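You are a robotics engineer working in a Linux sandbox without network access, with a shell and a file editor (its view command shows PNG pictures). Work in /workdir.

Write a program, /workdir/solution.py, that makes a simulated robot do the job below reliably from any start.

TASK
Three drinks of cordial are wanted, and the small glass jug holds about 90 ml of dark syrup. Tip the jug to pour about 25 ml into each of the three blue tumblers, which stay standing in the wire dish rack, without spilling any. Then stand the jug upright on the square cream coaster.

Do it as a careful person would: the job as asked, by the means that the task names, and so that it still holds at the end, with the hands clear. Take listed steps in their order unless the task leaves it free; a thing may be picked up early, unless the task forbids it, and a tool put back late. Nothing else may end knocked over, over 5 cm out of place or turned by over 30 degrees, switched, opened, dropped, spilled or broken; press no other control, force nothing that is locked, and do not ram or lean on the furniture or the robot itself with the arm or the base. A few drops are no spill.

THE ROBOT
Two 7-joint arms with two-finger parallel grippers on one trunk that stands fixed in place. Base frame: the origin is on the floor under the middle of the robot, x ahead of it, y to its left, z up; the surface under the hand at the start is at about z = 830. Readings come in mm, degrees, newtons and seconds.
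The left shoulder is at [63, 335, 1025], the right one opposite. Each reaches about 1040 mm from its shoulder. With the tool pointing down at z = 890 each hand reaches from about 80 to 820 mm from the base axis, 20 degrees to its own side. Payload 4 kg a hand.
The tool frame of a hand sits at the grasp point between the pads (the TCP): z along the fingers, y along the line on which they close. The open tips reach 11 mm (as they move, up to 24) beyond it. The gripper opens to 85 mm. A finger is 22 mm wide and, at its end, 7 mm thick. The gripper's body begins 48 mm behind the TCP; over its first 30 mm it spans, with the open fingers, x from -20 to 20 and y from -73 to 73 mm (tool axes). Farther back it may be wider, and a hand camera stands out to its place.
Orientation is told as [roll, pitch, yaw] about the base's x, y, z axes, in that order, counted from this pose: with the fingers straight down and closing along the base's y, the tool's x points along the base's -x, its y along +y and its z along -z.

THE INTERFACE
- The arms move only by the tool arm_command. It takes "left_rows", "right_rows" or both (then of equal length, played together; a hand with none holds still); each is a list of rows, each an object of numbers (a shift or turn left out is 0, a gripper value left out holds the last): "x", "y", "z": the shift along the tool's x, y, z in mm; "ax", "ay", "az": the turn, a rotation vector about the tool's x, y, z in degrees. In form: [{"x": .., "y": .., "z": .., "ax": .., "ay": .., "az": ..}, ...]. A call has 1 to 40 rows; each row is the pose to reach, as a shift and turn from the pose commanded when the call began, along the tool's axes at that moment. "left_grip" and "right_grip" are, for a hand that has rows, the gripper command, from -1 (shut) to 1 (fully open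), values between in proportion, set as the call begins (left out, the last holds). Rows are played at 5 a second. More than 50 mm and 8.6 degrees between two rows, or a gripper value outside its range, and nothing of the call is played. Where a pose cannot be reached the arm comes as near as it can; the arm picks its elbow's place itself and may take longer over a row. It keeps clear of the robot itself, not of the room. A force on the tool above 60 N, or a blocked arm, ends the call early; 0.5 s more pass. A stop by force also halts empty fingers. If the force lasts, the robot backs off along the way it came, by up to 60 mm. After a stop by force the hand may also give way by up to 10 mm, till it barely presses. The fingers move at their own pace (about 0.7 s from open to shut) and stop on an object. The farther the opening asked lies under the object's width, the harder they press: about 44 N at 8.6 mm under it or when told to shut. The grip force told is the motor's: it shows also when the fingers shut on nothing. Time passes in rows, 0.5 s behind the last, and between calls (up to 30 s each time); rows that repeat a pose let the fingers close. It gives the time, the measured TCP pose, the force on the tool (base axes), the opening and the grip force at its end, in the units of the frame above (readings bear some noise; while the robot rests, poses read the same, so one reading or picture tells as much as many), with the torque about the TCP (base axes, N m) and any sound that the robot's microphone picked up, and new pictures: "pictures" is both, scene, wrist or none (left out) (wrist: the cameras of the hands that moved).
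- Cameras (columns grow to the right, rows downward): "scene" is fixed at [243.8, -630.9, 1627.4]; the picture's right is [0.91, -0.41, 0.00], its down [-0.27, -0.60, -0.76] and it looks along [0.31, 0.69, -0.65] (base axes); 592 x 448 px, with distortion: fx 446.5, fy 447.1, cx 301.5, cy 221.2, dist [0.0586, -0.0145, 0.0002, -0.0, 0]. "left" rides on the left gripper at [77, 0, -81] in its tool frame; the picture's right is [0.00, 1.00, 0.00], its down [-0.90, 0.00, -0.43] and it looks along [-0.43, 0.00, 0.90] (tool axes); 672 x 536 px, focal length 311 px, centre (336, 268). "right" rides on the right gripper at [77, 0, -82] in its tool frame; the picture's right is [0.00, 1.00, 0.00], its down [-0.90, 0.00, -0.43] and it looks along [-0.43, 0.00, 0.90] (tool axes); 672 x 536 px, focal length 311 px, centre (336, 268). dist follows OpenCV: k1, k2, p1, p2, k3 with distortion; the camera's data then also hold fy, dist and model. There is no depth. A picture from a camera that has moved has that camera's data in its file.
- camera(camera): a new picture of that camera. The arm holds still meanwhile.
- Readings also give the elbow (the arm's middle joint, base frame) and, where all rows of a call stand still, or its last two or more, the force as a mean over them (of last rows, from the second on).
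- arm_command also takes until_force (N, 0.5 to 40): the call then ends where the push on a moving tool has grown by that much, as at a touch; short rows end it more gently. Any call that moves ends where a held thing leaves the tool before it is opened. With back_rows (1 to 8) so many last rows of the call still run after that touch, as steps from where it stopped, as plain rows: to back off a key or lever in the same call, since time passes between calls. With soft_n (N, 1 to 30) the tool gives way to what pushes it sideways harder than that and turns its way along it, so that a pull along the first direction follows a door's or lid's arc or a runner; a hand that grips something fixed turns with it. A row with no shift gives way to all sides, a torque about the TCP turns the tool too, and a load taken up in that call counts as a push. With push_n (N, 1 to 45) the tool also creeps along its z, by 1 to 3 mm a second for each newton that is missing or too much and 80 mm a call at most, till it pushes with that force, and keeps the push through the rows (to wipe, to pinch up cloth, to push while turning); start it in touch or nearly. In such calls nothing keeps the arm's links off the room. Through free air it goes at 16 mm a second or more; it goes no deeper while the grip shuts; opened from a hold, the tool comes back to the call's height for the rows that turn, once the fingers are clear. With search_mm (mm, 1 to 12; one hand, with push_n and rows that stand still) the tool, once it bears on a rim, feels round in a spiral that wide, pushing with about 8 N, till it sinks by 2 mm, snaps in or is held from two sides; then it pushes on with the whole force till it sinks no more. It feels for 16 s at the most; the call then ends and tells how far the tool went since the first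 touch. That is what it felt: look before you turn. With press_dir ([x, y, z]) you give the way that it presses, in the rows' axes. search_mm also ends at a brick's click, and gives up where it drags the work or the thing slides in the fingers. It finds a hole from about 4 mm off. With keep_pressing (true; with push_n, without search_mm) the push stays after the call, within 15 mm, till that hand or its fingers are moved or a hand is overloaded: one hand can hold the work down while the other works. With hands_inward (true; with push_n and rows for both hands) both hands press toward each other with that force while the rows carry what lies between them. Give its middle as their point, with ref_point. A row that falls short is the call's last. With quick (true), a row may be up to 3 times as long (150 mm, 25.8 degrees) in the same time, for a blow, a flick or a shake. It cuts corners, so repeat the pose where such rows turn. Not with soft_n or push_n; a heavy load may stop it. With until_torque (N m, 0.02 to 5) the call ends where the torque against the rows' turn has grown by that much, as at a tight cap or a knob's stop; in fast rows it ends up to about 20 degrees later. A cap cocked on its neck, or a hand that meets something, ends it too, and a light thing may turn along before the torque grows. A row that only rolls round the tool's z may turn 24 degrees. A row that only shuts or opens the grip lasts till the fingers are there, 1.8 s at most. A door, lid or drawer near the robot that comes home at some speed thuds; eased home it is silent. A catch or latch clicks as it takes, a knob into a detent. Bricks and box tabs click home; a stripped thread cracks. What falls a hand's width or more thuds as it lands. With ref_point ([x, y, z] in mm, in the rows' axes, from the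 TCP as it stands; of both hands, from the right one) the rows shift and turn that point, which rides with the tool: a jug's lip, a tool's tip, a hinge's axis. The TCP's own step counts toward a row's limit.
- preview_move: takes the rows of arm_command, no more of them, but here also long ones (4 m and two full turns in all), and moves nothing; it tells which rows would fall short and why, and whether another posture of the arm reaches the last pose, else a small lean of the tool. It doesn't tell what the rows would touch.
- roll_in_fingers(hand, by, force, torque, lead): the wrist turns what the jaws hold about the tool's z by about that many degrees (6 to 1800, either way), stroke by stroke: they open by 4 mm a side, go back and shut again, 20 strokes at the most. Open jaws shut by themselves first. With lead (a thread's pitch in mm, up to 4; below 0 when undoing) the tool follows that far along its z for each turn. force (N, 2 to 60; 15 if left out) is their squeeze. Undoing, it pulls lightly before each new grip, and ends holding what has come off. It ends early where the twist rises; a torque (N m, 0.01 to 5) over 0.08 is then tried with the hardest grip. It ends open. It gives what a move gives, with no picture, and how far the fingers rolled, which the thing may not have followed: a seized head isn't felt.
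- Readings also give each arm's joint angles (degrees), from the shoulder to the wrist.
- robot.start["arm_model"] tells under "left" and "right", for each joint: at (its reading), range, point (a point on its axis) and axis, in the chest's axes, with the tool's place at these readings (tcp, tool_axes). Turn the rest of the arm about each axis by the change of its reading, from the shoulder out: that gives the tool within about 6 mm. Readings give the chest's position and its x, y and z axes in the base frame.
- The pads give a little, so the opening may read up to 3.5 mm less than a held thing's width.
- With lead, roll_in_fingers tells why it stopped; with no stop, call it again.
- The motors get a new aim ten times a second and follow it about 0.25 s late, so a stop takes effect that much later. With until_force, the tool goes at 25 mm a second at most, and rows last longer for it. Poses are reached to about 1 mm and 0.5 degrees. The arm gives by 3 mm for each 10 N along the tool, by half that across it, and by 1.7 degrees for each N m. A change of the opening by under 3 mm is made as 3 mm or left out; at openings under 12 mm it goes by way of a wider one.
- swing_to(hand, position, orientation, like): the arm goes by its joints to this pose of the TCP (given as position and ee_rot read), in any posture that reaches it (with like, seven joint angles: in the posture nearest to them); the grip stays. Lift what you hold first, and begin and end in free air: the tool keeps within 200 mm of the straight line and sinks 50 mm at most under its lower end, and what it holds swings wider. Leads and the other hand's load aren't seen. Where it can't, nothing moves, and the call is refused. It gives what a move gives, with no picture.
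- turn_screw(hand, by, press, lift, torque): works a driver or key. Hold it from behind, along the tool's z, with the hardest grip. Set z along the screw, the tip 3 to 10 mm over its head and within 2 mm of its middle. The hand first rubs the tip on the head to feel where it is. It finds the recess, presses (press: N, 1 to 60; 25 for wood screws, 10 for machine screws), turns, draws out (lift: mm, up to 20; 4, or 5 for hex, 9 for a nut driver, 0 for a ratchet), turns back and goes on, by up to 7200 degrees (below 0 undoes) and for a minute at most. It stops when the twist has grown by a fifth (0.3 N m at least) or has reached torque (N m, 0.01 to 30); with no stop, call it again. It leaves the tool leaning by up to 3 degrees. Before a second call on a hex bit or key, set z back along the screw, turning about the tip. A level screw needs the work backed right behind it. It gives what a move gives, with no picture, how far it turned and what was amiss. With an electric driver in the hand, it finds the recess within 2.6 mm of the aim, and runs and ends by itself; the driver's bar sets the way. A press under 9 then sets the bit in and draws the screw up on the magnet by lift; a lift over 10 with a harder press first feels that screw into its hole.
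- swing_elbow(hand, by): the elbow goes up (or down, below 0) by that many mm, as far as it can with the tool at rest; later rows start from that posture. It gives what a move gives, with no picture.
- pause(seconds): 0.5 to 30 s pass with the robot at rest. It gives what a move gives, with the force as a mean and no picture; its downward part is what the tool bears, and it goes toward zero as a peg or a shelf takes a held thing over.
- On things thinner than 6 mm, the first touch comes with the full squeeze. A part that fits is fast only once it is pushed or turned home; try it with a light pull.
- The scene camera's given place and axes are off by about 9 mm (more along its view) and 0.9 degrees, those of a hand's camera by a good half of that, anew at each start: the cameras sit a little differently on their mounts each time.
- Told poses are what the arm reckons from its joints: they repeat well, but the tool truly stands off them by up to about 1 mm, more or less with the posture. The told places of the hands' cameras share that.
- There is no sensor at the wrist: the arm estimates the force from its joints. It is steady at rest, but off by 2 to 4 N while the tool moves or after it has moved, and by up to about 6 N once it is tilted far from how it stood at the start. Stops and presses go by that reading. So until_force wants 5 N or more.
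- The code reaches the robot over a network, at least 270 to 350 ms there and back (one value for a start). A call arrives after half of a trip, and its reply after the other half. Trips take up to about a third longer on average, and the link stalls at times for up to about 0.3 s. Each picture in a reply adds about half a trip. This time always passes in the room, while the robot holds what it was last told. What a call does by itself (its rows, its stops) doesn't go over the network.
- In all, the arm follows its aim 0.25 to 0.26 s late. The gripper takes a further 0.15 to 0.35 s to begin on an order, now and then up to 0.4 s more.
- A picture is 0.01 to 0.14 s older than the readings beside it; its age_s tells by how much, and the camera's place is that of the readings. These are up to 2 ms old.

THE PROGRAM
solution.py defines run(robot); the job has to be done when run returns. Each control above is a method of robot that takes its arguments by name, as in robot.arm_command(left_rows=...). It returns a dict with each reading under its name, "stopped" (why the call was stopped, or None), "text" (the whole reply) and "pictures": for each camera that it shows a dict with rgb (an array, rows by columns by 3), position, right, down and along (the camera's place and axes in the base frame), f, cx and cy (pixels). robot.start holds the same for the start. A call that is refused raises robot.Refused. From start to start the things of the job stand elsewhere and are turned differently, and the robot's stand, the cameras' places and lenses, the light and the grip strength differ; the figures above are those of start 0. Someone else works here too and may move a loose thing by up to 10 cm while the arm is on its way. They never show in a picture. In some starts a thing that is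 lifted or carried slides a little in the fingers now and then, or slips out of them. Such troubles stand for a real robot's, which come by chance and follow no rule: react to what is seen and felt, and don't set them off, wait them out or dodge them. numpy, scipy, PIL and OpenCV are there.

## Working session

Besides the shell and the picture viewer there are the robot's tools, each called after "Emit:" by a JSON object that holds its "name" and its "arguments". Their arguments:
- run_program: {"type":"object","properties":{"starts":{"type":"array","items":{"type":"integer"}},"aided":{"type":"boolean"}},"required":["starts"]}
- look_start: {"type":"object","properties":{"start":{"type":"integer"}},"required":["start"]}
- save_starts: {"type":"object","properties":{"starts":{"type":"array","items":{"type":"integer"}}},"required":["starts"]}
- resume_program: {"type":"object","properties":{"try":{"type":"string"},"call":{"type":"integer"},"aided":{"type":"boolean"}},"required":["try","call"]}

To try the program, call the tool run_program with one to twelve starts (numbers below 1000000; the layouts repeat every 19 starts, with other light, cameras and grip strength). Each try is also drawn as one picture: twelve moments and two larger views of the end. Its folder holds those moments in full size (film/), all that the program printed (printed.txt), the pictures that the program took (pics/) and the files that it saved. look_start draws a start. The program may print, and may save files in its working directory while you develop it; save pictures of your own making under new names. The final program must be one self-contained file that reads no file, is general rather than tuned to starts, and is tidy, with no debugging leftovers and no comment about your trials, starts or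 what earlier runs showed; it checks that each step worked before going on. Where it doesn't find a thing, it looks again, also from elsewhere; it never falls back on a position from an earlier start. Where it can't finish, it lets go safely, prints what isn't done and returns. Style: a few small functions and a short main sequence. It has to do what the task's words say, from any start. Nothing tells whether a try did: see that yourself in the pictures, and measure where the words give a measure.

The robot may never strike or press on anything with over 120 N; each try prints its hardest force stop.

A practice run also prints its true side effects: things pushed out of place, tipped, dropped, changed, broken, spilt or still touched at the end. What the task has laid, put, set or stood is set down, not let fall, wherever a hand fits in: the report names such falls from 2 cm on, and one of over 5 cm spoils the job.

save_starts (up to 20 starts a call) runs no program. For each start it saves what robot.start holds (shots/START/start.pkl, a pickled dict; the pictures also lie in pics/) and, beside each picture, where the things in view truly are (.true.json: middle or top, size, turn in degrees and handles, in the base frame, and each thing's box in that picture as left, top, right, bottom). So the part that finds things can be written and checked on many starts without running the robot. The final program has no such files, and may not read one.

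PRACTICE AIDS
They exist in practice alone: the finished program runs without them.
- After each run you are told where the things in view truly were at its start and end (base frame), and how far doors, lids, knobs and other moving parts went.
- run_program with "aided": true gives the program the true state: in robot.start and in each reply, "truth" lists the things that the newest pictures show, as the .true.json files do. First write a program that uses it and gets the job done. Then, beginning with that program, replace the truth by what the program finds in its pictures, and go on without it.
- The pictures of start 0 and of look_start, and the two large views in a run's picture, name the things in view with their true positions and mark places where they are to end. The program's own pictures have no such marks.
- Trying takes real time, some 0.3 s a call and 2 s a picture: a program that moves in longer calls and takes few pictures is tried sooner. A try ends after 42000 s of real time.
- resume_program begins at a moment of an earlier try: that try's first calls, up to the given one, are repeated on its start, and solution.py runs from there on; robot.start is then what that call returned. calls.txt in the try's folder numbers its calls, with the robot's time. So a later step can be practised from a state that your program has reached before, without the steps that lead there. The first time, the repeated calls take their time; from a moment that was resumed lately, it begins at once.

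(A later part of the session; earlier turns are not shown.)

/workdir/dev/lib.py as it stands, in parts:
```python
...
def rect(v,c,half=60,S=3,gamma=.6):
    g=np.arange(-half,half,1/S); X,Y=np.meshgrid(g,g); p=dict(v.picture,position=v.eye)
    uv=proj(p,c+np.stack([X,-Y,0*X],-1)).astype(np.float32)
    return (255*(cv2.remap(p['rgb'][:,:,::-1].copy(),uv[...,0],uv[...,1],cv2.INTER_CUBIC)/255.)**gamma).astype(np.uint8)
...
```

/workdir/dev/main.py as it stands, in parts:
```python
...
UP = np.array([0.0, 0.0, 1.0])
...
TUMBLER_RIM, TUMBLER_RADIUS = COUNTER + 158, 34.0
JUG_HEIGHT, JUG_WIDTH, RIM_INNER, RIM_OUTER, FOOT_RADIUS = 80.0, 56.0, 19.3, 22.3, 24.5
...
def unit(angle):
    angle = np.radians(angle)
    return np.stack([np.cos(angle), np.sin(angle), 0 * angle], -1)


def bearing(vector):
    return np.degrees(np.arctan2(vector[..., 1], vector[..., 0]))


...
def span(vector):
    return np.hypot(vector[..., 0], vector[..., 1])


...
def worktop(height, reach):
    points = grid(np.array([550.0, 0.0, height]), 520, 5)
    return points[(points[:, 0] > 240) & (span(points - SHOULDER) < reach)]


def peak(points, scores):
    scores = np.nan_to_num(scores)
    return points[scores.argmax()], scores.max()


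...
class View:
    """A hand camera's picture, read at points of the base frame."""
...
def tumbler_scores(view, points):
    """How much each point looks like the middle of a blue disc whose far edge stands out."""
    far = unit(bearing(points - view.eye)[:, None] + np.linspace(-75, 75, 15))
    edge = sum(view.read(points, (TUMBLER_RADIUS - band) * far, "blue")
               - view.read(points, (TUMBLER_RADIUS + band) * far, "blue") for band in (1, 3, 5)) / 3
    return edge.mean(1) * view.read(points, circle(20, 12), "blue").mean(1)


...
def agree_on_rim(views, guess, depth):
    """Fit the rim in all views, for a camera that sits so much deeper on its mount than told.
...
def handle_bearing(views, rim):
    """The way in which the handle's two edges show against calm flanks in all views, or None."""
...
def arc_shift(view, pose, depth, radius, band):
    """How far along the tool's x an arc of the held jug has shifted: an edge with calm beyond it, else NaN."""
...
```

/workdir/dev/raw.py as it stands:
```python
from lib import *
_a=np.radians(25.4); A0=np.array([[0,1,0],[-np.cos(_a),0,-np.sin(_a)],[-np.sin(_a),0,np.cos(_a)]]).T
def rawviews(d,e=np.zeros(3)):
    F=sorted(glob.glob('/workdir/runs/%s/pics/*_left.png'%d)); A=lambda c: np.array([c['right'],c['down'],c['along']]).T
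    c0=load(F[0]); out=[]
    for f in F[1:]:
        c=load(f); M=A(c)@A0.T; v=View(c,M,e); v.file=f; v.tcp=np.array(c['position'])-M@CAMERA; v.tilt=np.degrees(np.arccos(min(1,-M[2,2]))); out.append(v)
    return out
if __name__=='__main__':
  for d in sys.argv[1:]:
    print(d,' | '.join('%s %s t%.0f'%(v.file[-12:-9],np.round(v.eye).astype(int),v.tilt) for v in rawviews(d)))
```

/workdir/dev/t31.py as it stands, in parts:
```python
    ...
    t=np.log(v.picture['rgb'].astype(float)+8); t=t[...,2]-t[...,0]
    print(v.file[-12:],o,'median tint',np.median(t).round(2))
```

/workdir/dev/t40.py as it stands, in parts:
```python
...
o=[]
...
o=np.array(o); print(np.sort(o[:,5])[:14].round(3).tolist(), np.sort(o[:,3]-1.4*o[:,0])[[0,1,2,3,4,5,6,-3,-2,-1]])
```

Emit:
{"name": "run_program", "arguments": {"starts": [114,115,116,117,118,119,122,126]}}

```text
start 114: the program ran to its end; ended at 147 s after 59 calls; force stops 0; side effects: none; picture: runs/042_start114/film.png
truly, at the start (base frame, mm): syrup jug middle [380.0, -215.0, 870.0], turned 119.0 degrees; plastic tumbler middle [808.0, 20.0, 913.0], turned 0.0 degrees; plastic tumbler middle [808.0, -60.0, 913.0], turned 0.0 degrees; plastic tumbler middle [808.0, -140.0, 913.0], turned 0.0 degrees; pulp coaster middle [689.0, 324.0, 837.0], turned -172.0 degrees; induction hob power button middle [405.0, 115.0, 838.0], slid to -0.0 (shut 0.0, open 2.0); induction hob right up button middle [405.0, 205.0, 838.0], slid to -0.0 (shut 0.0, open 2.0); induction hob right down button middle [405.0, 245.0, 838.0], slid to -0.0 (shut 0.0, open 2.0); induction hob right zone button middle [405.0, 295.0, 838.0], slid to -0.0 (shut 0.0, open 2.0); dish cloth middle [554.0, -102.0, 831.0], its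 own corners [[445.0, 37.0, 831.0], [441.0, -230.0, 831.0], [655.0, -237.0, 831.0], [659.0, 30.0, 832.0]], 100% lying open
truly, at the end (base frame, mm): syrup jug middle [696.0, 333.0, 878.0], turned -31.0 degrees; plastic tumbler middle [808.0, 20.0, 913.0], turned 0.0 degrees; plastic tumbler middle [808.0, -60.0, 913.0], turned 0.0 degrees; plastic tumbler middle [808.0, -140.0, 913.0], turned 0.0 degrees; pulp coaster middle [689.0, 324.0, 837.0], turned -172.0 degrees; induction hob right zone button middle [405.0, 295.0, 838.0], slid to -0.0 (shut 0.0, open 2.0); induction hob right down button middle [405.0, 245.0, 838.0], slid to -0.0 (shut 0.0, open 2.0); induction hob right up button middle [405.0, 205.0, 838.0], slid to -0.0 (shut 0.0, open 2.0); kitchen tap middle [800.0, -572.0, 986.0], turned to -0.0 degrees (shut 0.0, open 28.0)
truly, parts that move: induction hob power button slides from 0 (shut) to 2 (open) mm: -0 at the start, -0 to -0 on the way, -0 at the end; induction hob right up button slides from 0 (shut) to 2 (open) mm: -0 at the start, -0 to -0 on the way, -0 at the end; induction hob right down button slides from 0 (shut) to 2 (open) mm: -0 at the start, -0 to -0 on the way, -0 at the end; induction hob right zone button slides from 0 (shut) to 2 (open) mm: -0 at the start, -0 to -0 on the way, -0 at the end; kitchen tap turns from 0 (shut) to 28 (open) degrees: -0 at the start, -0 to -0 on the way, -0 at the end; chopstick drawer slides from 0 (shut) to 351 (open) mm: 0 at the start, 0 to 0 on the way, 0 at the end; induction hob left up button slides from 0 (shut) to 2 (open) mm: -0 at the start, -0 to -0 on the way, -0 at the end; induction hob left down button slides from 0 (shut) to 2 (open) mm: -0 at the start, -0 to -0 on the way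, -0 at the end

start 115: the program ran to its end; ended at 168 s after 69 calls; force stops 0; side effects: none; picture: runs/042_start115/film.png
truly, at the start (base frame, mm): syrup jug middle [297.0, -127.0, 870.0], turned -29.0 degrees; plastic tumbler middle [758.0, -30.0, 913.0], turned 0.0 degrees; plastic tumbler middle [758.0, -110.0, 913.0], turned 0.0 degrees; plastic tumbler middle [758.0, -190.0, 913.0], turned 0.0 degrees; pulp coaster middle [622.0, 201.0, 837.0], turned 109.0 degrees; induction hob right up button middle [355.0, 155.0, 838.0], slid to -0.0 (shut 0.0, open 2.0); induction hob power button middle [355.0, 65.0, 838.0], slid to -0.0 (shut 0.0, open 2.0); induction hob right down button middle [355.0, 195.0, 838.0], slid to -0.0 (shut 0.0, open 2.0); induction hob right zone button middle [355.0, 245.0, 838.0], slid to -0.0 (shut 0.0, open 2.0); skimmer middle [748.0, -220.0, 1369.0], turned -90.0 degrees; dish cloth middle [504.0, -152.0, 831.0], its own corners [[395.0, -13.0, 831.0], [391.0, -280.0, 831.0], [605.0, -287.0, 831.0], [609.0, -20.0, 832.0]], 100% lying open
truly, at the end (base frame, mm): syrup jug middle [629.0, 210.0, 878.0], turned -42.0 degrees; plastic tumbler middle [758.0, -30.0, 913.0], turned 0.0 degrees; pulp coaster middle [622.0, 201.0, 837.0], turned 110.0 degrees; induction hob right zone button middle [355.0, 245.0, 838.0], slid to -0.0 (shut 0.0, open 2.0); induction hob right down button middle [355.0, 195.0, 838.0], slid to -0.0 (shut 0.0, open 2.0); induction hob left up button middle [355.0, 425.0, 838.0], slid to -0.0 (shut 0.0, open 2.0); induction hob left down button middle [355.0, 465.0, 838.0], slid to -0.0 (shut 0.0, open 2.0); induction hob left zone button middle [355.0, 515.0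, 838.0], slid to -0.0 (shut 0.0, open 2.0); wooden spatula middle [752.0, -329.0, 1331.0], turned -90.0 degrees; chopstick pot middle [668.0, -130.0, 903.0], turned 0.0 degrees
truly, parts that move: induction hob right up button slides from 0 (shut) to 2 (open) mm: -0 at the start, -0 to -0 on the way, -0 at the end; induction hob power button slides from 0 (shut) to 2 (open) mm: -0 at the start, -0 to -0 on the way, -0 at the end; induction hob right down button slides from 0 (shut) to 2 (open) mm: -0 at the start, -0 to -0 on the way, -0 at the end; induction hob right zone button slides from 0 (shut) to 2 (open) mm: -0 at the start, -0 to -0 on the way, -0 at the end; kitchen tap turns from 0 (shut) to 28 (open) degrees: -0 at the start, -0 to -0 on the way, -0 at the end; chopstick drawer slides from 0 (shut) to 351 (open) mm: 0 at the start, 0 to 0 on the way, 0 at the end; bowl drawer slides from 0 (shut) to 351 (open) mm: 0 at the start, 0 to 0 on the way, 0 at the end; kettle lid turns from 0 (shut) to 82 (open) degrees: -0 at the start, -0 to -0 on the way, -0 at the end
Setback: the jug slid down in the fingers

start 116: the program ran to its end; ended at 133 s after 50 calls; force stops 0; side effects: none; picture: runs/042_start116/film.png
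truly, at the start (base frame, mm): syrup jug middle [335.0, -131.0, 870.0], turned -107.0 degrees; plastic tumbler middle [758.0, -30.0, 913.0], turned 0.0 degrees; plastic tumbler middle [758.0, -110.0, 913.0], turned 0.0 degrees; plastic tumbler middle [758.0, -190.0, 913.0], turned 0.0 degrees; pulp coaster middle [622.0, 98.0, 837.0], turned 66.0 degrees; induction hob right up button middle [355.0, 155.0, 838.0], slid to -0.0 (shut 0.0, open 2.0); induction hob power button middle [355.0, 65.0, 838.0], slid to -0.0 (shut 0.0, open 2.0); induction hob right down button middle [355.0, 195.0, 838.0], slid to -0.0 (shut 0.0, open 2.0); induction hob right zone button middle [355.0, 245.0, 838.0], slid to -0.0 (shut 0.0, open 2.0); skimmer middle [748.0, -220.0, 1369.0], turned -90.0 degrees
truly, at the end (base frame, mm): syrup jug middle [628.0, 109.0, 878.0], turned -29.0 degrees; plastic tumbler middle [758.0, -30.0, 913.0], turned 0.0 degrees; plastic tumbler middle [758.0, -110.0, 913.0], turned 0.0 degrees; plastic tumbler middle [758.0, -190.0, 913.0], turned 0.0 degrees; pulp coaster middle [622.0, 98.0, 837.0], turned 66.0 degrees; induction hob right up button middle [355.0, 155.0, 838.0], slid to -0.0 (shut 0.0, open 2.0); induction hob right down button middle [355.0, 195.0, 838.0], slid to -0.0 (shut 0.0, open 2.0); induction hob power button middle [355.0, 65.0, 838.0], slid to -0.0 (shut 0.0, open 2.0); chopstick pot middle [668.0, -130.0, 903.0], turned 0.0 degrees; dish cloth middle [504.0, -152.0, 831.0], its own corners [[395.0, -13.0, 831.0], [391.0, -280.0, 831.0], [605.0, -287.0, 831.0], [609.0, -20.0, 832.0]], 100% lying open; chopstick drawer middle [441.0, -110.0, 710.0], slid to 0.0 (shut 0.0, open 351.0); dish rack middle [718.0, -150.0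, 892.0], turned -90.0 degrees
truly, parts that move: induction hob right up button slides from 0 (shut) to 2 (open) mm: -0 at the start, -0 to -0 on the way, -0 at the end; induction hob power button slides from 0 (shut) to 2 (open) mm: -0 at the start, -0 to -0 on the way, -0 at the end; induction hob right down button slides from 0 (shut) to 2 (open) mm: -0 at the start, -0 to -0 on the way, -0 at the end; induction hob right zone button slides from 0 (shut) to 2 (open) mm: -0 at the start, -0 to -0 on the way, -0 at the end; chopstick drawer slides from 0 (shut) to 351 (open) mm: 0 at the start, 0 to 0 on the way, 0 at the end; bowl drawer slides from 0 (shut) to 351 (open) mm: 0 at the start, 0 to 0 on the way, 0 at the end; kettle lid turns from 0 (shut) to 82 (open) degrees: -0 at the start, -0 to -0 on the way, -0 at the end; induction hob left up button slides from 0 (shut) to 2 (open) mm: -0 at the start, -0 to -0 on the way, -0 at the end

start 117: the program ran to its end; ended at 459 s after 195 calls; force stops 0; side effects: syrup jug tipped; spilled 11 ml, which were soaked up; spilled 1 ml, and the words allow no drop; syrup jug was dropped, not set down; picture: runs/042_start117/film.png
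truly, at the start (base frame, mm): syrup jug middle [303.0, -68.0, 870.0], turned -80.0 degrees; plastic tumbler middle [758.0, 20.0, 913.0], turned 0.0 degrees; plastic tumbler middle [758.0, -60.0, 913.0], turned 0.0 degrees; plastic tumbler middle [758.0, -140.0, 913.0], turned 0.0 degrees; pulp coaster middle [575.0, 229.0, 837.0], turned 154.0 degrees; induction hob power button middle [355.0, 115.0, 838.0], slid to -0.0 (shut 0.0, open 2.0); induction hob right up button middle [355.0, 205.0, 838.0], slid to -0.0 (shut 0.0, open 2.0); induction hob right down button middle [355.0, 245.0, 838.0], slid to -0.0 (shut 0.0, open 2.0); induction hob right zone button middle [355.0, 295.0, 838.0], slid to -0.0 (shut 0.0, open 2.0); skimmer middle [748.0, -170.0, 1369.0], turned -90.0 degrees; wooden spatula middle [752.0, -279.0, 1331.0], turned -90.0 degrees; dish cloth middle [504.0, -102.0, 831.0], its own corners [[395.0, 37.0, 831.0], [391.0, -230.0, 831.0], [605.0, -237.0, 831.0], [609.0, 30.0, 832.0]], 100% lying open
truly, at the end (base frame, mm): plastic tumbler middle [758.0, 20.0, 913.0], turned 0.0 degrees; plastic tumbler middle [758.0, -60.0, 913.0], turned 0.0 degrees; plastic tumbler middle [758.0, -140.0, 913.0], turned 0.0 degrees; pulp coaster middle [575.0, 229.0, 837.0], turned 154.0 degrees; induction hob right zone button middle [355.0, 295.0, 838.0], slid to -0.0 (shut 0.0, open 2.0); induction hob left up button middle [355.0, 475.0, 838.0], slid to -0.0 (shut 0.0, open 2.0); induction hob right down button middle [355.0, 245.0, 838.0], slid to -0.0 (shut 0.0, open 2.0); induction hob left down button middle [355.0, 515.0, 838.0], slid to -0.0 (shut 0.0, open 2.0); induction hob right up button middle [355.0, 205.0, 838.0], slid to -0.0 (shut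 0.0, open 2.0); induction hob left zone button middle [355.0, 565.0, 838.0], slid to -0.0 (shut 0.0, open 2.0); kitchen tap middle [750.0, -572.0, 986.0], turned to -0.0 degrees (shut 0.0, open 28.0); wooden spatula middle [752.0, -279.0, 1331.0], turned -90.0 degrees; sealed food box middle [832.0, -600.0, 1240.0], turned 0.0 degrees
truly, parts that move: induction hob power button slides from 0 (shut) to 2 (open) mm: -0 at the start, -0 to -0 on the way, -0 at the end; induction hob right up button slides from 0 (shut) to 2 (open) mm: -0 at the start, -0 to -0 on the way, -0 at the end; induction hob right down button slides from 0 (shut) to 2 (open) mm: -0 at the start, -0 to -0 on the way, -0 at the end; induction hob right zone button slides from 0 (shut) to 2 (open) mm: -0 at the start, -0 to -0 on the way, -0 at the end; kitchen tap turns from 0 (shut) to 28 (open) degrees: -0 at the start, -0 to -0 on the way, -0 at the end; chopstick drawer slides from 0 (shut) to 351 (open) mm: 0 at the start, 0 to 0 on the way, 0 at the end; bowl drawer slides from 0 (shut) to 351 (open) mm: 0 at the start, 0 to 0 on the way, 0 at the end; kettle lid turns from 0 (shut) to 82 (open) degrees: -0 at the start, -0 to -0 on the way, -0 at the end
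Setback: the jug has shifted too far in the fingers
Setback: the jug slipped out of the fingers
Setback: the jug could not be found
Setback: the jug could not be found
Setback: the jug could not be found
Setback: the jug could not be found
Setback: the jug could not be found
Setback: the jug could not be found
Not done: 1 drinks are still to pour; the jug was not seen standing on the coaster.

start 118: the program ran to its end; ended at 129 s after 50 calls; force stops 0; side effects: none; picture: runs/042_start118/film.png
truly, at the start (base frame, mm): syrup jug middle [301.0, -190.0, 870.0], turned 18.0 degrees; plastic tumbler middle [758.0, 20.0, 913.0], turned 0.0 degrees; plastic tumbler middle [758.0, -60.0, 913.0], turned 0.0 degrees; plastic tumbler middle [758.0, -140.0, 913.0], turned 0.0 degrees; pulp coaster middle [565.0, 293.0, 837.0], turned -127.0 degrees; induction hob power button middle [355.0, 115.0, 838.0], slid to -0.0 (shut 0.0, open 2.0); induction hob right up button middle [355.0, 205.0, 838.0], slid to -0.0 (shut 0.0, open 2.0); induction hob right down button middle [355.0, 245.0, 838.0], slid to -0.0 (shut 0.0, open 2.0); induction hob right zone button middle [355.0, 295.0, 838.0], slid to -0.0 (shut 0.0, open 2.0); dish cloth middle [504.0, -102.0, 831.0], its own corners [[395.0, 37.0, 831.0], [391.0, -230.0, 831.0], [605.0, -237.0, 831.0], [609.0, 30.0, 832.0]], 100% lying open; skimmer middle [748.0, -170.0, 1369.0], turned -90.0 degrees; wooden spatula middle [752.0, -279.0, 1331.0], turned -90.0 degrees
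truly, at the end (base frame, mm): syrup jug middle [568.0, 305.0, 878.0], turned -22.0 degrees; plastic tumbler middle [758.0, 20.0, 913.0], turned 0.0 degrees; plastic tumbler middle [758.0, -60.0, 913.0], turned 0.0 degrees; plastic tumbler middle [758.0, -140.0, 913.0], turned 0.0 degrees; pulp coaster middle [566.0, 293.0, 837.0], turned -127.0 degrees; induction hob right zone button middle [355.0, 295.0, 838.0], slid to -0.0 (shut 0.0, open 2.0); induction hob right down button middle [355.0, 245.0, 838.0], slid to -0.0 (shut 0.0, open 2.0); induction hob left up button middle [355.0, 475.0, 838.0], slid to -0.0 (shut 0.0, open 2.0); induction hob right up button middle [355.0, 205.0, 838.0], slid to -0.0 (shut 0.0, open 2.0); induction hob left down button middle [355.0, 515.0, 838.0], slid to -0.0 (shut 0.0, open 2.0); induction hob left zone button middle [355.0, 565.0, 838.0], slid to -0.0 (shut 0.0, open 2.0); induction hob power button middle [355.0, 115.0, 838.0], slid to -0.0 (shut 0.0, open 2.0); kitchen tap middle [750.0, -572.0, 986.0], turned to -0.0 degrees (shut 0.0, open 28.0); wooden spatula middle [752.0, -279.0, 1331.0], turned -90.0 degrees; sealed food box middle [832.0, -600.0, 1240.0], turned 0.0 degrees; sealed food box middle [832.0, -600.0, 1300.0], turned 0.0 degrees
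truly, parts that move: induction hob power button slides from 0 (shut) to 2 (open) mm: -0 at the start, -0 to -0 on the way, -0 at the end; induction hob right up button slides from 0 (shut) to 2 (open) mm: -0 at the start, -0 to -0 on the way, -0 at the end; induction hob right down button slides from 0 (shut) to 2 (open) mm: -0 at the start, -0 to -0 on the way, -0 at the end; induction hob right zone button slides from 0 (shut) to 2 (open) mm: -0 at the start, -0 to -0 on the way, -0 at the end; kitchen tap turns from 0 (shut) to 28 (open) degrees: -0 at the start, -0 to -0 on the way, -0 at the end; chopstick drawer slides from 0 (shut) to 351 (open) mm: 0 at the start, 0 to 0 on the way, 0 at the end; kettle lid turns from 0 (shut) to 82 (open) degrees: -0 at the start, -0 to -0 on the way, -0 at the end; induction hob left up button slides from 0 (shut) to 2 (open) mm: -0 at the start, -0 to -0 on the way, -0 at the end

start 119: the program ran to its end; ended at 130 s after 50 calls; force stops 0; side effects: none; picture: runs/042_start119/film.png
truly, at the start (base frame, mm): syrup jug middle [345.0, 80.0, 870.0], turned 90.0 degrees; plastic tumbler middle [758.0, 70.0, 913.0], turned 0.0 degrees; plastic tumbler middle [758.0, -10.0, 913.0], turned 0.0 degrees; plastic tumbler middle [758.0, -90.0, 913.0], turned 0.0 degrees; pulp coaster middle [612.0, 278.0, 837.0], turned -58.0 degrees; induction hob power button middle [355.0, 165.0, 838.0], slid to -0.0 (shut 0.0, open 2.0); skimmer middle [748.0, -120.0, 1369.0], turned -90.0 degrees; dish cloth middle [504.0, -52.0, 831.0], its own corners [[395.0, 87.0, 831.0], [391.0, -180.0, 831.0], [605.0, -187.0, 831.0], [609.0, 80.0, 832.0]], 100% lying open; induction hob right up button middle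 [355.0, 255.0, 838.0], slid to -0.0 (shut 0.0, open 2.0); induction hob right down button middle [355.0, 295.0, 838.0], slid to -0.0 (shut 0.0, open 2.0); wooden spatula middle [752.0, -229.0, 1331.0], turned -90.0 degrees; induction hob right zone button middle [355.0, 345.0, 838.0], slid to -0.0 (shut 0.0, open 2.0)
truly, at the end (base frame, mm): syrup jug middle [620.0, 289.0, 878.0], turned -30.0 degrees; plastic tumbler middle [758.0, 70.0, 913.0], turned 0.0 degrees; plastic tumbler middle [758.0, -10.0, 913.0], turned 0.0 degrees; plastic tumbler middle [758.0, -90.0, 913.0], turned 0.0 degrees; pulp coaster middle [612.0, 278.0, 837.0], turned -58.0 degrees; induction hob right zone button middle [355.0, 345.0, 838.0], slid to -0.0 (shut 0.0, open 2.0); induction hob right down button middle [355.0, 295.0, 838.0], slid to -0.0 (shut 0.0, open 2.0); induction hob right up button middle [355.0, 255.0, 838.0], slid to -0.0 (shut 0.0, open 2.0); induction hob power button middle [355.0, 165.0, 838.0], slid to -0.0 (shut 0.0, open 2.0); kitchen tap middle [750.0, -522.0, 986.0], turned to -0.0 degrees (shut 0.0, open 28.0); sealed food box middle [832.0, -550.0, 1240.0], turned 0.0 degrees; sealed food box middle [832.0, -550.0, 1300.0], turned 0.0 degrees; dish cloth middle [504.0, -52.0, 831.0], its own corners [[395.0, 87.0, 831.0], [391.0, -180.0, 831.0], [605.0, -187.0, 831.0], [609.0, 80.0, 832.0]], 100% lying open
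truly, parts that move: induction hob power button slides from 0 (shut) to 2 (open) mm: -0 at the start, -0 to -0 on the way, -0 at the end; induction hob right up button slides from 0 (shut) to 2 (open) mm: -0 at the start, -0 to -0 on the way, -0 at the end; induction hob right down button slides from 0 (shut) to 2 (open) mm: -0 at the start, -0 to -0 on the way, -0 at the end; induction hob right zone button slides from 0 (shut) to 2 (open) mm: -0 at the start, -0 to -0 on the way, -0 at the end; kitchen tap turns from 0 (shut) to 28 (open) degrees: -0 at the start, -0 to -0 on the way, -0 at the end; chopstick drawer slides from 0 (shut) to 351 (open) mm: 0 at the start, 0 to 0 on the way, 0 at the end; induction hob left up button slides from 0 (shut) to 2 (open) mm: -0 at the start, -0 to -0 on the way, -0 at the end; bowl drawer slides from 0 (shut) to 351 (open) mm: 0 at the start, 0 to 0 on the way, 0 at the end

start 122: the program ran to its end; ended at 202 s after 83 calls; force stops 0; side effects: none; picture: runs/042_start122/film.png
truly, at the start (base frame, mm): syrup jug middle [353.0, 87.0, 870.0], turned 176.0 degrees; plastic tumbler middle [758.0, 70.0, 913.0], turned 0.0 degrees; plastic tumbler middle [758.0, -10.0, 913.0], turned 0.0 degrees; plastic tumbler middle [758.0, -90.0, 913.0], turned 0.0 degrees; pulp coaster middle [581.0, 340.0, 837.0], turned 145.0 degrees; induction hob power button middle [355.0, 165.0, 838.0], slid to -0.0 (shut 0.0, open 2.0); induction hob right up button middle [355.0, 255.0, 838.0], slid to -0.0 (shut 0.0, open 2.0); induction hob right down button middle [355.0, 295.0, 838.0], slid to -0.0 (shut 0.0, open 2.0); skimmer middle [748.0, -120.0, 1369.0], turned -90.0 degrees; induction hob right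 zone button middle [355.0, 345.0, 838.0], slid to -0.0 (shut 0.0, open 2.0); dish cloth middle [504.0, -52.0, 831.0], its own corners [[395.0, 87.0, 831.0], [391.0, -180.0, 831.0], [605.0, -187.0, 831.0], [609.0, 80.0, 832.0]], 100% lying open; wooden spatula middle [752.0, -229.0, 1331.0], turned -90.0 degrees; pot brush middle [760.0, -20.0, 1439.0], turned -90.0 degrees; chopstick pot middle [668.0, -30.0, 903.0], turned 0.0 degrees
truly, at the end (base frame, mm): syrup jug middle [581.0, 353.0, 878.0], turned -14.0 degrees; plastic tumbler middle [758.0, -10.0, 913.0], turned 0.0 degrees; plastic tumbler middle [758.0, -90.0, 913.0], turned 0.0 degrees; pulp coaster middle [581.0, 340.0, 837.0], turned 145.0 degrees; induction hob right zone button middle [355.0, 345.0, 838.0], slid to -0.0 (shut 0.0, open 2.0); induction hob right down button middle [355.0, 295.0, 838.0], slid to -0.0 (shut 0.0, open 2.0); induction hob right up button middle [355.0, 255.0, 838.0], slid to -0.0 (shut 0.0, open 2.0); induction hob power button middle [355.0, 165.0, 838.0], slid to -0.0 (shut 0.0, open 2.0); kitchen tap middle [750.0, -522.0, 986.0], turned to -0.0 degrees (shut 0.0, open 28.0); sealed food box middle [832.0, -550.0, 1240.0], turned 0.0 degrees; sealed food box middle [832.0, -550.0, 1300.0], turned 0.0 degrees
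truly, parts that move: induction hob power button slides from 0 (shut) to 2 (open) mm: -0 at the start, -0 to -0 on the way, -0 at the end; induction hob right up button slides from 0 (shut) to 2 (open) mm: -0 at the start, -0 to -0 on the way, -0 at the end; induction hob right down button slides from 0 (shut) to 2 (open) mm: -0 at the start, -0 to -0 on the way, -0 at the end; induction hob right zone button slides from 0 (shut) to 2 (open) mm: -0 at the start, -0 to -0 on the way, -0 at the end; kitchen tap turns from 0 (shut) to 28 (open) degrees: -0 at the start, -0 to -0 on the way, -0 at the end; chopstick drawer slides from 0 (shut) to 351 (open) mm: 0 at the start, 0 to 0 on the way, 0 at the end; induction hob left up button slides from 0 (shut) to 2 (open) mm: -0 at the start, -0 to -0 on the way, -0 at the end; bowl drawer slides from 0 (shut) to 351 (open) mm: 0 at the start, 0 to 0 on the way, 0 at the end
Setback: the jug's handle was not made out
Setback: the jug's handle was not made out
Setback: the jug's handle was not made out

start 126: the program ran to its end; ended at 291 s after 121 calls; force stops 0; side effects: none; picture: runs/042_start126/film.png
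truly, at the start (base frame, mm): syrup jug middle [307.0, -207.0, 870.0], turned 3.0 degrees; plastic tumbler middle [758.0, -30.0, 913.0], turned 0.0 degrees; plastic tumbler middle [758.0, -110.0, 913.0], turned 0.0 degrees; plastic tumbler middle [758.0, -190.0, 913.0], turned 0.0 degrees; pulp coaster middle [553.0, 108.0, 837.0], turned 75.0 degrees; induction hob right up button middle [355.0, 155.0, 838.0], slid to -0.0 (shut 0.0, open 2.0); induction hob power button middle [355.0, 65.0, 838.0], slid to -0.0 (shut 0.0, open 2.0); induction hob right down button middle [355.0, 195.0, 838.0], slid to -0.0 (shut 0.0, open 2.0); induction hob right zone button middle [355.0, 245.0, 838.0], slid to -0.0 (shut 0.0, open 2.0); dish cloth middle [504.0, -152.0, 831.0], its own corners [[395.0, -13.0, 831.0], [391.0, -280.0, 831.0], [605.0, -287.0, 831.0], [609.0, -20.0, 832.0]], 100% lying open; skimmer middle [748.0, -220.0, 1369.0], turned -90.0 degrees
truly, at the end (base frame, mm): syrup jug middle [561.0, 111.0, 878.0], turned -48.0 degrees; plastic tumbler middle [758.0, -30.0, 913.0], turned 0.0 degrees; plastic tumbler middle [758.0, -110.0, 913.0], turned 0.0 degrees; plastic tumbler middle [758.0, -190.0, 913.0], turned 0.0 degrees; pulp coaster middle [553.0, 108.0, 837.0], turned 75.0 degrees; induction hob right up button middle [355.0, 155.0, 838.0], slid to -0.0 (shut 0.0, open 2.0); induction hob right down button middle [355.0, 195.0, 838.0], slid to -0.0 (shut 0.0, open 2.0); induction hob right zone button middle [355.0, 245.0, 838.0], slid to -0.0 (shut 0.0, open 2.0); chopstick pot middle [668.0, -130.0, 903.0], turned 0.0 degrees; dish cloth middle [504.0, -152.0, 831.0], its own corners [[395.0, -13.0, 831.0], [391.0, -280.0, 831.0], [605.0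, -287.0, 831.0], [609.0, -20.0, 832.0]], 100% lying open; wooden spatula middle [752.0, -329.0, 1331.0], turned -90.0 degrees; kitchen tap middle [750.0, -622.0, 986.0], turned to -0.0 degrees (shut 0.0, open 28.0); dish rack middle [718.0, -150.0, 892.0], turned -90.0 degrees
truly, parts that move: induction hob right up button slides from 0 (shut) to 2 (open) mm: -0 at the start, -0 to -0 on the way, -0 at the end; induction hob power button slides from 0 (shut) to 2 (open) mm: -0 at the start, -0 to -0 on the way, -0 at the end; induction hob right down button slides from 0 (shut) to 2 (open) mm: -0 at the start, -0 to -0 on the way, -0 at the end; induction hob right zone button slides from 0 (shut) to 2 (open) mm: -0 at the start, -0 to -0 on the way, -0 at the end; kitchen tap turns from 0 (shut) to 28 (open) degrees: -0 at the start, -0 to -0 on the way, -0 at the end; chopstick drawer slides from 0 (shut) to 351 (open) mm: 0 at the start, 0 to 0 on the way, 0 at the end; bowl drawer slides from 0 (shut) to 351 (open) mm: 0 at the start, 0 to 0 on the way, 0 at the end; kettle lid turns from 0 (shut) to 82 (open) degrees: -0 at the start, -0 to -0 on the way, -0 at the end
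Setback: the tumblers could not be found
```

```bash
cd /workdir/dev; sed -n 13,50p ../runs/042_start117/calls.txt | awk '{printf "%s:%s%s ",$1,$2,substr($4,1,1)}'; echo; cat > t41.py <<'E'
from raw import *
def hold(d,k=4,n=9):
    V=rawviews(d); g=V[k].tcp*[1,1,0]+910*UP
    m,rim,e=max((agree_on_rim(V[k-4:k],g,h) for h in np.arange(-21,22,1.5)),key=lambda f:f[0]); print(d,'cam',e,'rim',rim); ims=[]; o=[]
    for v in [v for v in rawviews(d,e)[k+1:] if v.tilt>20][:n]:
        P=(v.tcp,v.frame); f=arc_shift(v,P,41,FOOT_RADIUS,.45); l=arc_shift(v,P,-39,RIM_INNER,-.27)
        o.append('%s t%.0f f%.1f l%.1f sag %.1f'%(v.file[-12:-9],v.tilt,f,l,.63*f-.46*l)); ims.append(v.picture['rgb'][150:536,236:436,::-1])
    print(' | '.join(o)); return np.hstack(ims)
if __name__=='__main__':
    I=[hold(d,n=7) for d in sys.argv[1:]]; w=max(i.shape[1] for i in I)
    im=np.vstack([np.pad(i,((0,0),(0,w-i.shape[1]),(0,0))) for i in I]); cv2.imwrite('/tmp/m.png',(255*(im/255.)**.7).astype(np.uint8))
E
python3 t41.py 042_start117
```

```text
13:31.2a 14:33.2a 15:36.5a 16:38.1a 17:40.9a 18:44.9a 19:45.2c 20:48.2a 21:48.5c 22:57.6a 23:60.1a 24:60.4c 25:63.4a 26:63.7c 27:73.0a 28:75.4a 29:75.7c 30:78.7a 31:79.0c 32:88.3a 33:90.8a 34:91.1c 35:94.8a 36:97.5a 37:100.3a 38:102.8a 39:108.1a 40:110.2a 41:112.8a 42:114.5a 43:116.1a 44:119.7a 45:120.1c 46:123.7a 47:124.0c 48:127.7a 49:128.0c 50:129.8a 
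042_start117 cam [-2.7  0.2  4.5] rim [291.5 -70.1 910. ]
024 t38 f0.8 l3.8 sag -1.2 | 027 t42 f2.8 l5.6 sag -0.8 | 031 t54 f3.0 l5.8 sag -0.8 | 034 t54 f4.0 l6.8 sag -0.6 | 038 t65 f4.0 l6.6 sag -0.5 | 041 t65 f4.2 l6.6 sag -0.4 | 045 t78 f4.0 l7.0 sag -0.7
```

View /tmp/m.png

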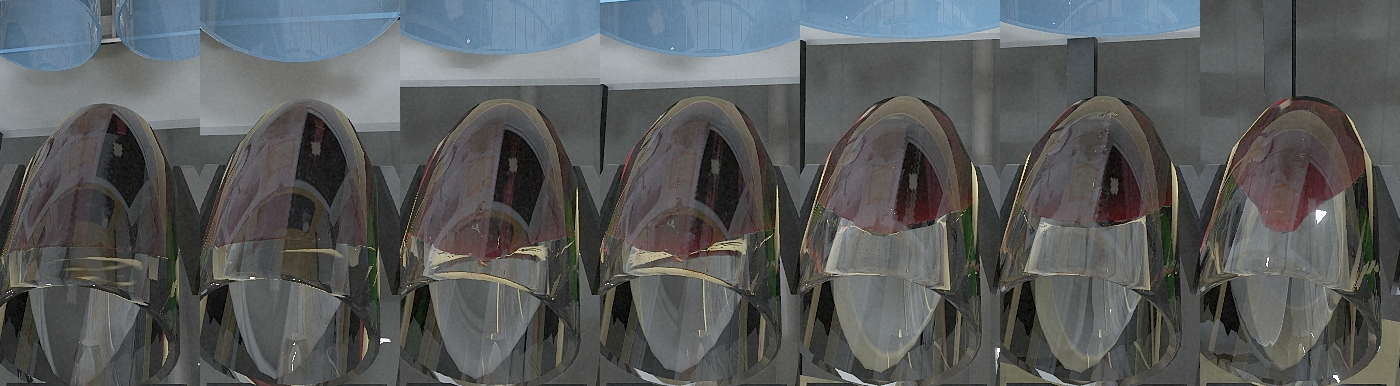

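```bash
cd /workdir/dev; sed -n 50,72p ../runs/042_start117/calls.txt | awk '{printf "%s:%s%s ",$1,$2,substr($4,1,1)}'; echo; ls ../runs/042_start117/film; python3 - <<'E'
from raw import *
V=rawviews('042_start117')[12:22]
print(' | '.join('%s %s t%.0f y%.0f'%(v.file[-12:-9],v.tcp.round(),v.tilt,bearing(v.frame[:,1])-90) for v in V))
I=[cv2.resize(v.picture['rgb'][:,:,::-1],None,fx=.55,fy=.55,interpolation=cv2.INTER_AREA) for v in V[2:10]]
cv2.imwrite('/tmp/m.png',np.vstack([np.hstack(I[:4]),np.hstack(I[4:])]))
E
```

```text
50:129.8a 51:130.2c 52:140.7a 53:141.0c 54:145.0a 55:147.1a 56:149.8a 57:151.9a 58:153.5a 59:155.1a 60:157.0a 61:157.3c 62:160.8a 63:161.1c 64:164.5a 65:164.9c 66:166.7a 67:167.1c 68:171.9a 69:173.6a 70:181.8a 71:182.1c 72:185.4a 
00_0s.png
01_27s.png
02_58s.png
03_79s.png
04_108s.png
05_141s.png
06_182s.png
07_220s.png
08_281s.png
09_333s.png
10_412s.png
11_459s.png
060 [308. -15. 969.] t0 y74 | 063 [240. -46. 969.] t0 y-206 | 065 [ 259. -117.  969.] t1 y-126 | 067 [292. -71. 969.] t0 y-126 | 070 [290. -67. 943.] t0 y0 | 079 [347. -63. 970.] t0 y4 | 082 [295. -11. 971.] t0 y85 | 084 [236. -52. 971.] t1 y-196 | 086 [290. -67. 971.] t0 y-196 | 092 [ 421.  101. 1101.] t0 y-3
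```

View /tmp/m.png

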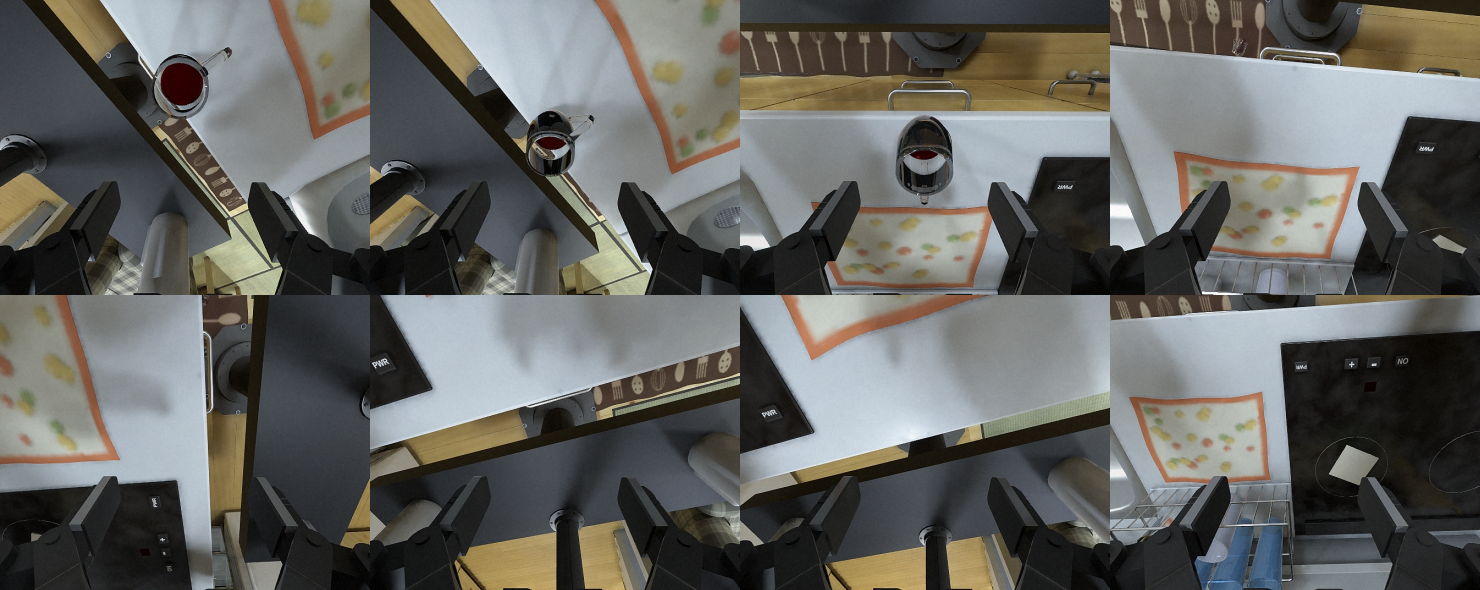

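```bash
cd /workdir; cp solution.py dev/main_v2.py; cat > solution.py <<'E'
def run(robot):
    print([l for l in robot.start['text'].split('\n') if not l.startswith(('right','chest','left_j','left_el','left j'))])
    r=robot.camera(camera='left')
    print([t for t in r.get('truth') or [] if t['name']=='syrup jug'])
E
```

```text
(no output)
```

Emit:
{"name": "resume_program", "arguments": {"try": "042_start117", "call": 55, "aided": true}}

```text
start 117: the program ran to its end; ended at 148 s after 1 calls; force stops 0; side effects: syrup jug is still touched; picture: runs/043_start117/film.png
truly, at the start (base frame, mm): syrup jug middle [303.0, -68.0, 870.0], turned -80.0 degrees; plastic tumbler middle [758.0, 20.0, 913.0], turned 0.0 degrees; plastic tumbler middle [758.0, -60.0, 913.0], turned 0.0 degrees; plastic tumbler middle [758.0, -140.0, 913.0], turned 0.0 degrees; pulp coaster middle [575.0, 229.0, 837.0], turned 154.0 degrees; induction hob power button middle [355.0, 115.0, 838.0], slid to -0.0 (shut 0.0, open 2.0); induction hob right up button middle [355.0, 205.0, 838.0], slid to -0.0 (shut 0.0, open 2.0); induction hob right down button middle [355.0, 245.0, 838.0], slid to -0.0 (shut 0.0, open 2.0); induction hob right zone button middle [355.0, 295.0, 838.0], slid to -0.0 (shut 0.0, open 2.0); skimmer middle [748.0, -170.0, 1369.0], turned -90.0 degrees; wooden spatula middle [752.0, -279.0, 1331.0], turned -90.0 degrees; dish cloth middle [504.0, -102.0, 831.0], its own corners [[395.0, 37.0, 831.0], [391.0, -230.0, 831.0], [605.0, -237.0, 831.0], [609.0, 30.0, 832.0]], 100% lying open
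truly, at the end (base frame, mm): syrup jug middle [301.0, -68.0, 870.0], turned -90.0 degrees; plastic tumbler middle [758.0, 20.0, 913.0], turned 0.0 degrees; plastic tumbler middle [758.0, -60.0, 913.0], turned 0.0 degrees; plastic tumbler middle [758.0, -140.0, 913.0], turned 0.0 degrees; pulp coaster middle [575.0, 229.0, 837.0], turned 154.0 degrees; induction hob power button middle [355.0, 115.0, 838.0], slid to -0.0 (shut 0.0, open 2.0); dish cloth middle [504.0, -102.0, 831.0], its own corners [[395.0, 37.0, 831.0], [391.0, -230.0, 831.0], [605.0, -237.0, 831.0], [609.0, 30.0, 832.0]], 100% lying open; chopstick drawer middle [441.0, -60.0, 710.0], slid to 0.0 (shut 0.0, open 351.0); induction hob right up button middle [355.0, 205.0, 838.0], slid to -0.0 (shut 0.0, open 2.0); induction hob right down button middle [355.0, 245.0, 838.0], slid to -0.0 (shut 0.0, open 2.0); chopstick pot middle [668.0, -80.0, 903.0], turned 0.0 degrees; kitchen tap middle [750.0, -572.0, 986.0], turned to -0.0 degrees (shut 0.0, open 28.0); bowl drawer middle [426.0, -60.0, 478.0], slid to 0.0 (shut 0.0, open 351.0); wooden spatula middle [752.0, -279.0, 1331.0], turned -90.0 degrees; sealed food box middle [832.0, -600.0, 1240.0], turned 0.0 degrees; dish rack middle [718.0, -100.0, 892.0], turned -90.0 degrees
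truly, parts that move: induction hob power button slides from 0 (shut) to 2 (open) mm: -0 at the start, -0 to -0 on the way, -0 at the end; induction hob right up button slides from 0 (shut) to 2 (open) mm: -0 at the start, -0 to -0 on the way, -0 at the end; induction hob right down button slides from 0 (shut) to 2 (open) mm: -0 at the start, -0 to -0 on the way, -0 at the end; induction hob right zone button slides from 0 (shut) to 2 (open) mm: -0 at the start, -0 to -0 on the way, -0 at the end; kitchen tap turns from 0 (shut) to 28 (open) degrees: -0 at the start, -0 to -0 on the way, -0 at the end; chopstick drawer slides from 0 (shut) to 351 (open) mm: 0 at the start, 0 to 0 on the way, 0 at the end; bowl drawer slides from 0 (shut) to 351 (open) mm: 0 at the start, 0 to 0 on the way, 0 at the end
['clock: 147.1', 'left_position: [288.9, -67.5, 872.3]', 'left_ee_rot: [-0.1, 0.3, -0.1]', 'left_ft_force: [1.2, -0.7, 1.8]', 'left_mean force: [1.17, -0.62, 2.05]', 'left_ft_torque: [0.01, 0.09, 0.22]', 'left_opening: 55.6', 'left_finger_force: 36.6']
[{'name': 'syrup jug', 'centre': [301.0, -68.0, 870.0], 'size': [56.0, 79.0, 80.0], 'yaw': -90.0, 'tilt': 0, 'foot_top_z': [830.0, 910.0]}]
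```

Emit:
{"name": "resume_program", "arguments": {"try": "042_start117", "call": 56, "aided": true}}

```text
start 117: the program ran to its end; ended at 151 s after 1 calls; force stops 0; side effects: syrup jug is still touched; picture: runs/044_start117/film.png
truly, at the start (base frame, mm): syrup jug middle [303.0, -68.0, 870.0], turned -80.0 degrees; plastic tumbler middle [758.0, 20.0, 913.0], turned 0.0 degrees; plastic tumbler middle [758.0, -60.0, 913.0], turned 0.0 degrees; plastic tumbler middle [758.0, -140.0, 913.0], turned 0.0 degrees; pulp coaster middle [575.0, 229.0, 837.0], turned 154.0 degrees; induction hob power button middle [355.0, 115.0, 838.0], slid to -0.0 (shut 0.0, open 2.0); induction hob right up button middle [355.0, 205.0, 838.0], slid to -0.0 (shut 0.0, open 2.0); induction hob right down button middle [355.0, 245.0, 838.0], slid to -0.0 (shut 0.0, open 2.0); induction hob right zone button middle [355.0, 295.0, 838.0], slid to -0.0 (shut 0.0, open 2.0); skimmer middle [748.0, -170.0, 1369.0], turned -90.0 degrees; wooden spatula middle [752.0, -279.0, 1331.0], turned -90.0 degrees; dish cloth middle [504.0, -102.0, 831.0], its own corners [[395.0, 37.0, 831.0], [391.0, -230.0, 831.0], [605.0, -237.0, 831.0], [609.0, 30.0, 832.0]], 100% lying open
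truly, at the end (base frame, mm): syrup jug middle [300.0, -68.0, 1009.0], turned -90.0 degrees; plastic tumbler middle [758.0, 20.0, 913.0], turned 0.0 degrees; plastic tumbler middle [758.0, -60.0, 913.0], turned 0.0 degrees; plastic tumbler middle [758.0, -140.0, 913.0], turned 0.0 degrees; pulp coaster middle [575.0, 229.0, 837.0], turned 154.0 degrees; induction hob power button middle [355.0, 115.0, 838.0], slid to -0.0 (shut 0.0, open 2.0); dish cloth middle [504.0, -102.0, 831.0], its own corners [[395.0, 37.0, 831.0], [391.0, -230.0, 831.0], [605.0, -237.0, 831.0], [609.0, 30.0, 832.0]], 100% lying open; induction hob right up button middle [355.0, 205.0, 838.0], slid to -0.0 (shut 0.0, open 2.0); chopstick drawer middle [441.0, -60.0, 710.0], slid to 0.0 (shut 0.0, open 351.0); induction hob right down button middle [355.0, 245.0, 838.0], slid to -0.0 (shut 0.0, open 2.0); kitchen tap middle [750.0, -572.0, 986.0], turned to -0.0 degrees (shut 0.0, open 28.0); chopstick pot middle [668.0, -80.0, 903.0], turned 0.0 degrees; wooden spatula middle [752.0, -279.0, 1331.0], turned -90.0 degrees; sealed food box middle [832.0, -600.0, 1240.0], turned 0.0 degrees
truly, parts that move: induction hob power button slides from 0 (shut) to 2 (open) mm: -0 at the start, -0 to -0 on the way, -0 at the end; induction hob right up button slides from 0 (shut) to 2 (open) mm: -0 at the start, -0 to -0 on the way, -0 at the end; induction hob right down button slides from 0 (shut) to 2 (open) mm: -0 at the start, -0 to -0 on the way, -0 at the end; induction hob right zone button slides from 0 (shut) to 2 (open) mm: -0 at the start, -0 to -0 on the way, -0 at the end; chopstick drawer slides from 0 (shut) to 351 (open) mm: 0 at the start, 0 to 0 on the way, 0 at the end; kitchen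 tap turns from 0 (shut) to 28 (open) degrees: -0 at the start, -0 to -0 on the way, -0 at the end; bowl drawer slides from 0 (shut) to 351 (open) mm: 0 at the start, 0 to 0 on the way, 0 at the end
['clock: 150.3', 'left_position: [288.6, -67.9, 1011.9]', 'left_ee_rot: [0.0, -0.2, 0.0]', 'left_ft_force: [0.0, -0.9, -1.5]', 'left_ft_torque: [0.19, 0.06, -0.02]', 'left_opening: 55.6', 'left_finger_force: 36.9']
[{'name': 'syrup jug', 'centre': [300.0, -68.0, 1009.0], 'size': [56.0, 79.0, 80.0], 'yaw': -90.0, 'tilt': 1, 'foot_top_z': [969.0, 1050.0]}]
```

```bash
cd /workdir; cp dev/main_v2.py solution.py; cd dev; cat > t42.py <<'E'
from raw import *
V=rawviews('042_start126'); print(' | '.join('%s t%.0f'%(v.file[-12:-9],v.tilt) for v in V))
k=[i for i,v in enumerate(V) if abs(v.tcp[2]-940)<9][0]; g=V[k].tcp*[1,1,0]+910*UP
m,rim,e=max((agree_on_rim(V[k-4:k],g,h) for h in np.arange(-21,22,1.5)),key=lambda f:f[0]); print(k,e); ims=[]
for v in [v for v in rawviews('042_start126',e) if v.tilt>30][:8]:
    pts=worktop(TUMBLER_RIM,1000); sc=np.nan_to_num(tumbler_scores(v,pts)); o=[]
    for _ in range(4):
        r,s=peak(pts,sc); sc[span(pts-r)<68]=0; o.append('%d,%d %.2f'%(*r[:2],s))
    t=np.log(v.picture['rgb'].astype(float)+8); t=t[...,2]-t[...,0]
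    print(v.file[-12:],o,'median tint',np.median(t).round(2)); ims.append(cv2.resize(v.picture['rgb'][:,:,::-1],None,fx=.55,fy=.55,interpolation=cv2.INTER_AREA))
cv2.imwrite('/tmp/m.png',np.vstack([np.hstack(ims[:4]),np.hstack(ims[4:8])]))
V=rawviews('042_start122'); print(' | '.join('%s t%.0f'%(v.file[-12:-9],v.tilt) for v in V[:20])); g=np.array([353,87,910.])-11.5*unit(266); ims=[]
for k in (0,4,8,12):
    S=[v for v in V if v.tilt<5 and v.tcp[2]<990][k:k+4]
    m,rim,e=max((agree_on_rim(S,g,h) for h in np.arange(-21,22,1.5)),key=lambda f:f[0]); W=[View(v.picture,v.frame,e) for v in S]
    print('%.2f'%m,rim-g,e,handle_bearing(W[:3],rim)); ims.append(np.hstack([rect(w,rim,60,2) for w in W[:3]]))
cv2.imwrite('/tmp/n.png',np.vstack([np.hstack(ims[:2]),np.hstack(ims[2:])]))
E
python3 t42.py
```

```text
005 t0 | 007 t0 | 010 t0 | 012 t1 | 015 t0 | 025 t38 | 031 t38 | 039 t38 | 044 t0 | 047 t38 | 049 t1 | 052 t1 | 054 t1 | 068 t1 | 071 t1 | 073 t0 | 075 t0 | 079 t0 | 088 t38 | 094 t38 | 100 t38 | 104 t0 | 107 t38 | 113 t38 | 115 t43 | 119 t55 | 121 t55 | 125 t66 | 127 t66 | 131 t79 | 135 t80 | 140 t0 | 144 t0 | 150 t1
4 [-2.  -1.5  9. ]
025_left.png ['760,-190 0.78', '765,-30 0.77', '730,-100 0.31', '695,-35 0.11'] median tint 0.05
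031_left.png ['765,-30 0.84', '760,-105 0.45', '730,-180 0.35', '690,-45 0.10'] median tint 0.05
039_left.png ['760,-190 0.72', '760,-25 0.46', '725,-95 0.27', '645,-35 0.08'] median tint 0.05
047_left.png ['760,-190 0.73', '760,-110 0.72', '690,-20 0.30', '695,-135 0.08'] median tint 0.03
088_left.png ['765,-30 0.82', '760,-190 0.72', '760,-110 0.30', '695,-30 0.10'] median tint 0.06
094_left.png ['765,-30 0.87', '765,-110 0.74', '755,-195 0.55', '690,-165 0.11'] median tint 0.06
100_left.png ['765,-30 0.74', '760,-195 0.72', '755,-115 0.45', '690,-85 0.09'] median tint 0.05
107_left.png ['760,-110 0.73', '760,-190 0.71', '720,-25 0.35', '625,-30 0.10'] median tint 0.03
005 t1 | 008 t0 | 010 t0 | 013 t0 | 020 t0 | 022 t0 | 025 t1 | 027 t0 | 034 t1 | 036 t0 | 039 t0 | 041 t0 | 048 t0 | 050 t0 | 053 t0 | 055 t0 | 058 t1 | 067 t38 | 070 t43 | 074 t56
0.20 [-0.2  0.8  0. ] [-9.3  3.4  4.5] None
0.23 [0.  1.2 0. ] [-9.9  3.4  6. ] 266.0
0.23 [-0.3  1.6  0. ] [-10.   3.   6.] None
0.17 [-0.1  1.2  0. ] [-9.9  3.4  6. ] 266.0
```

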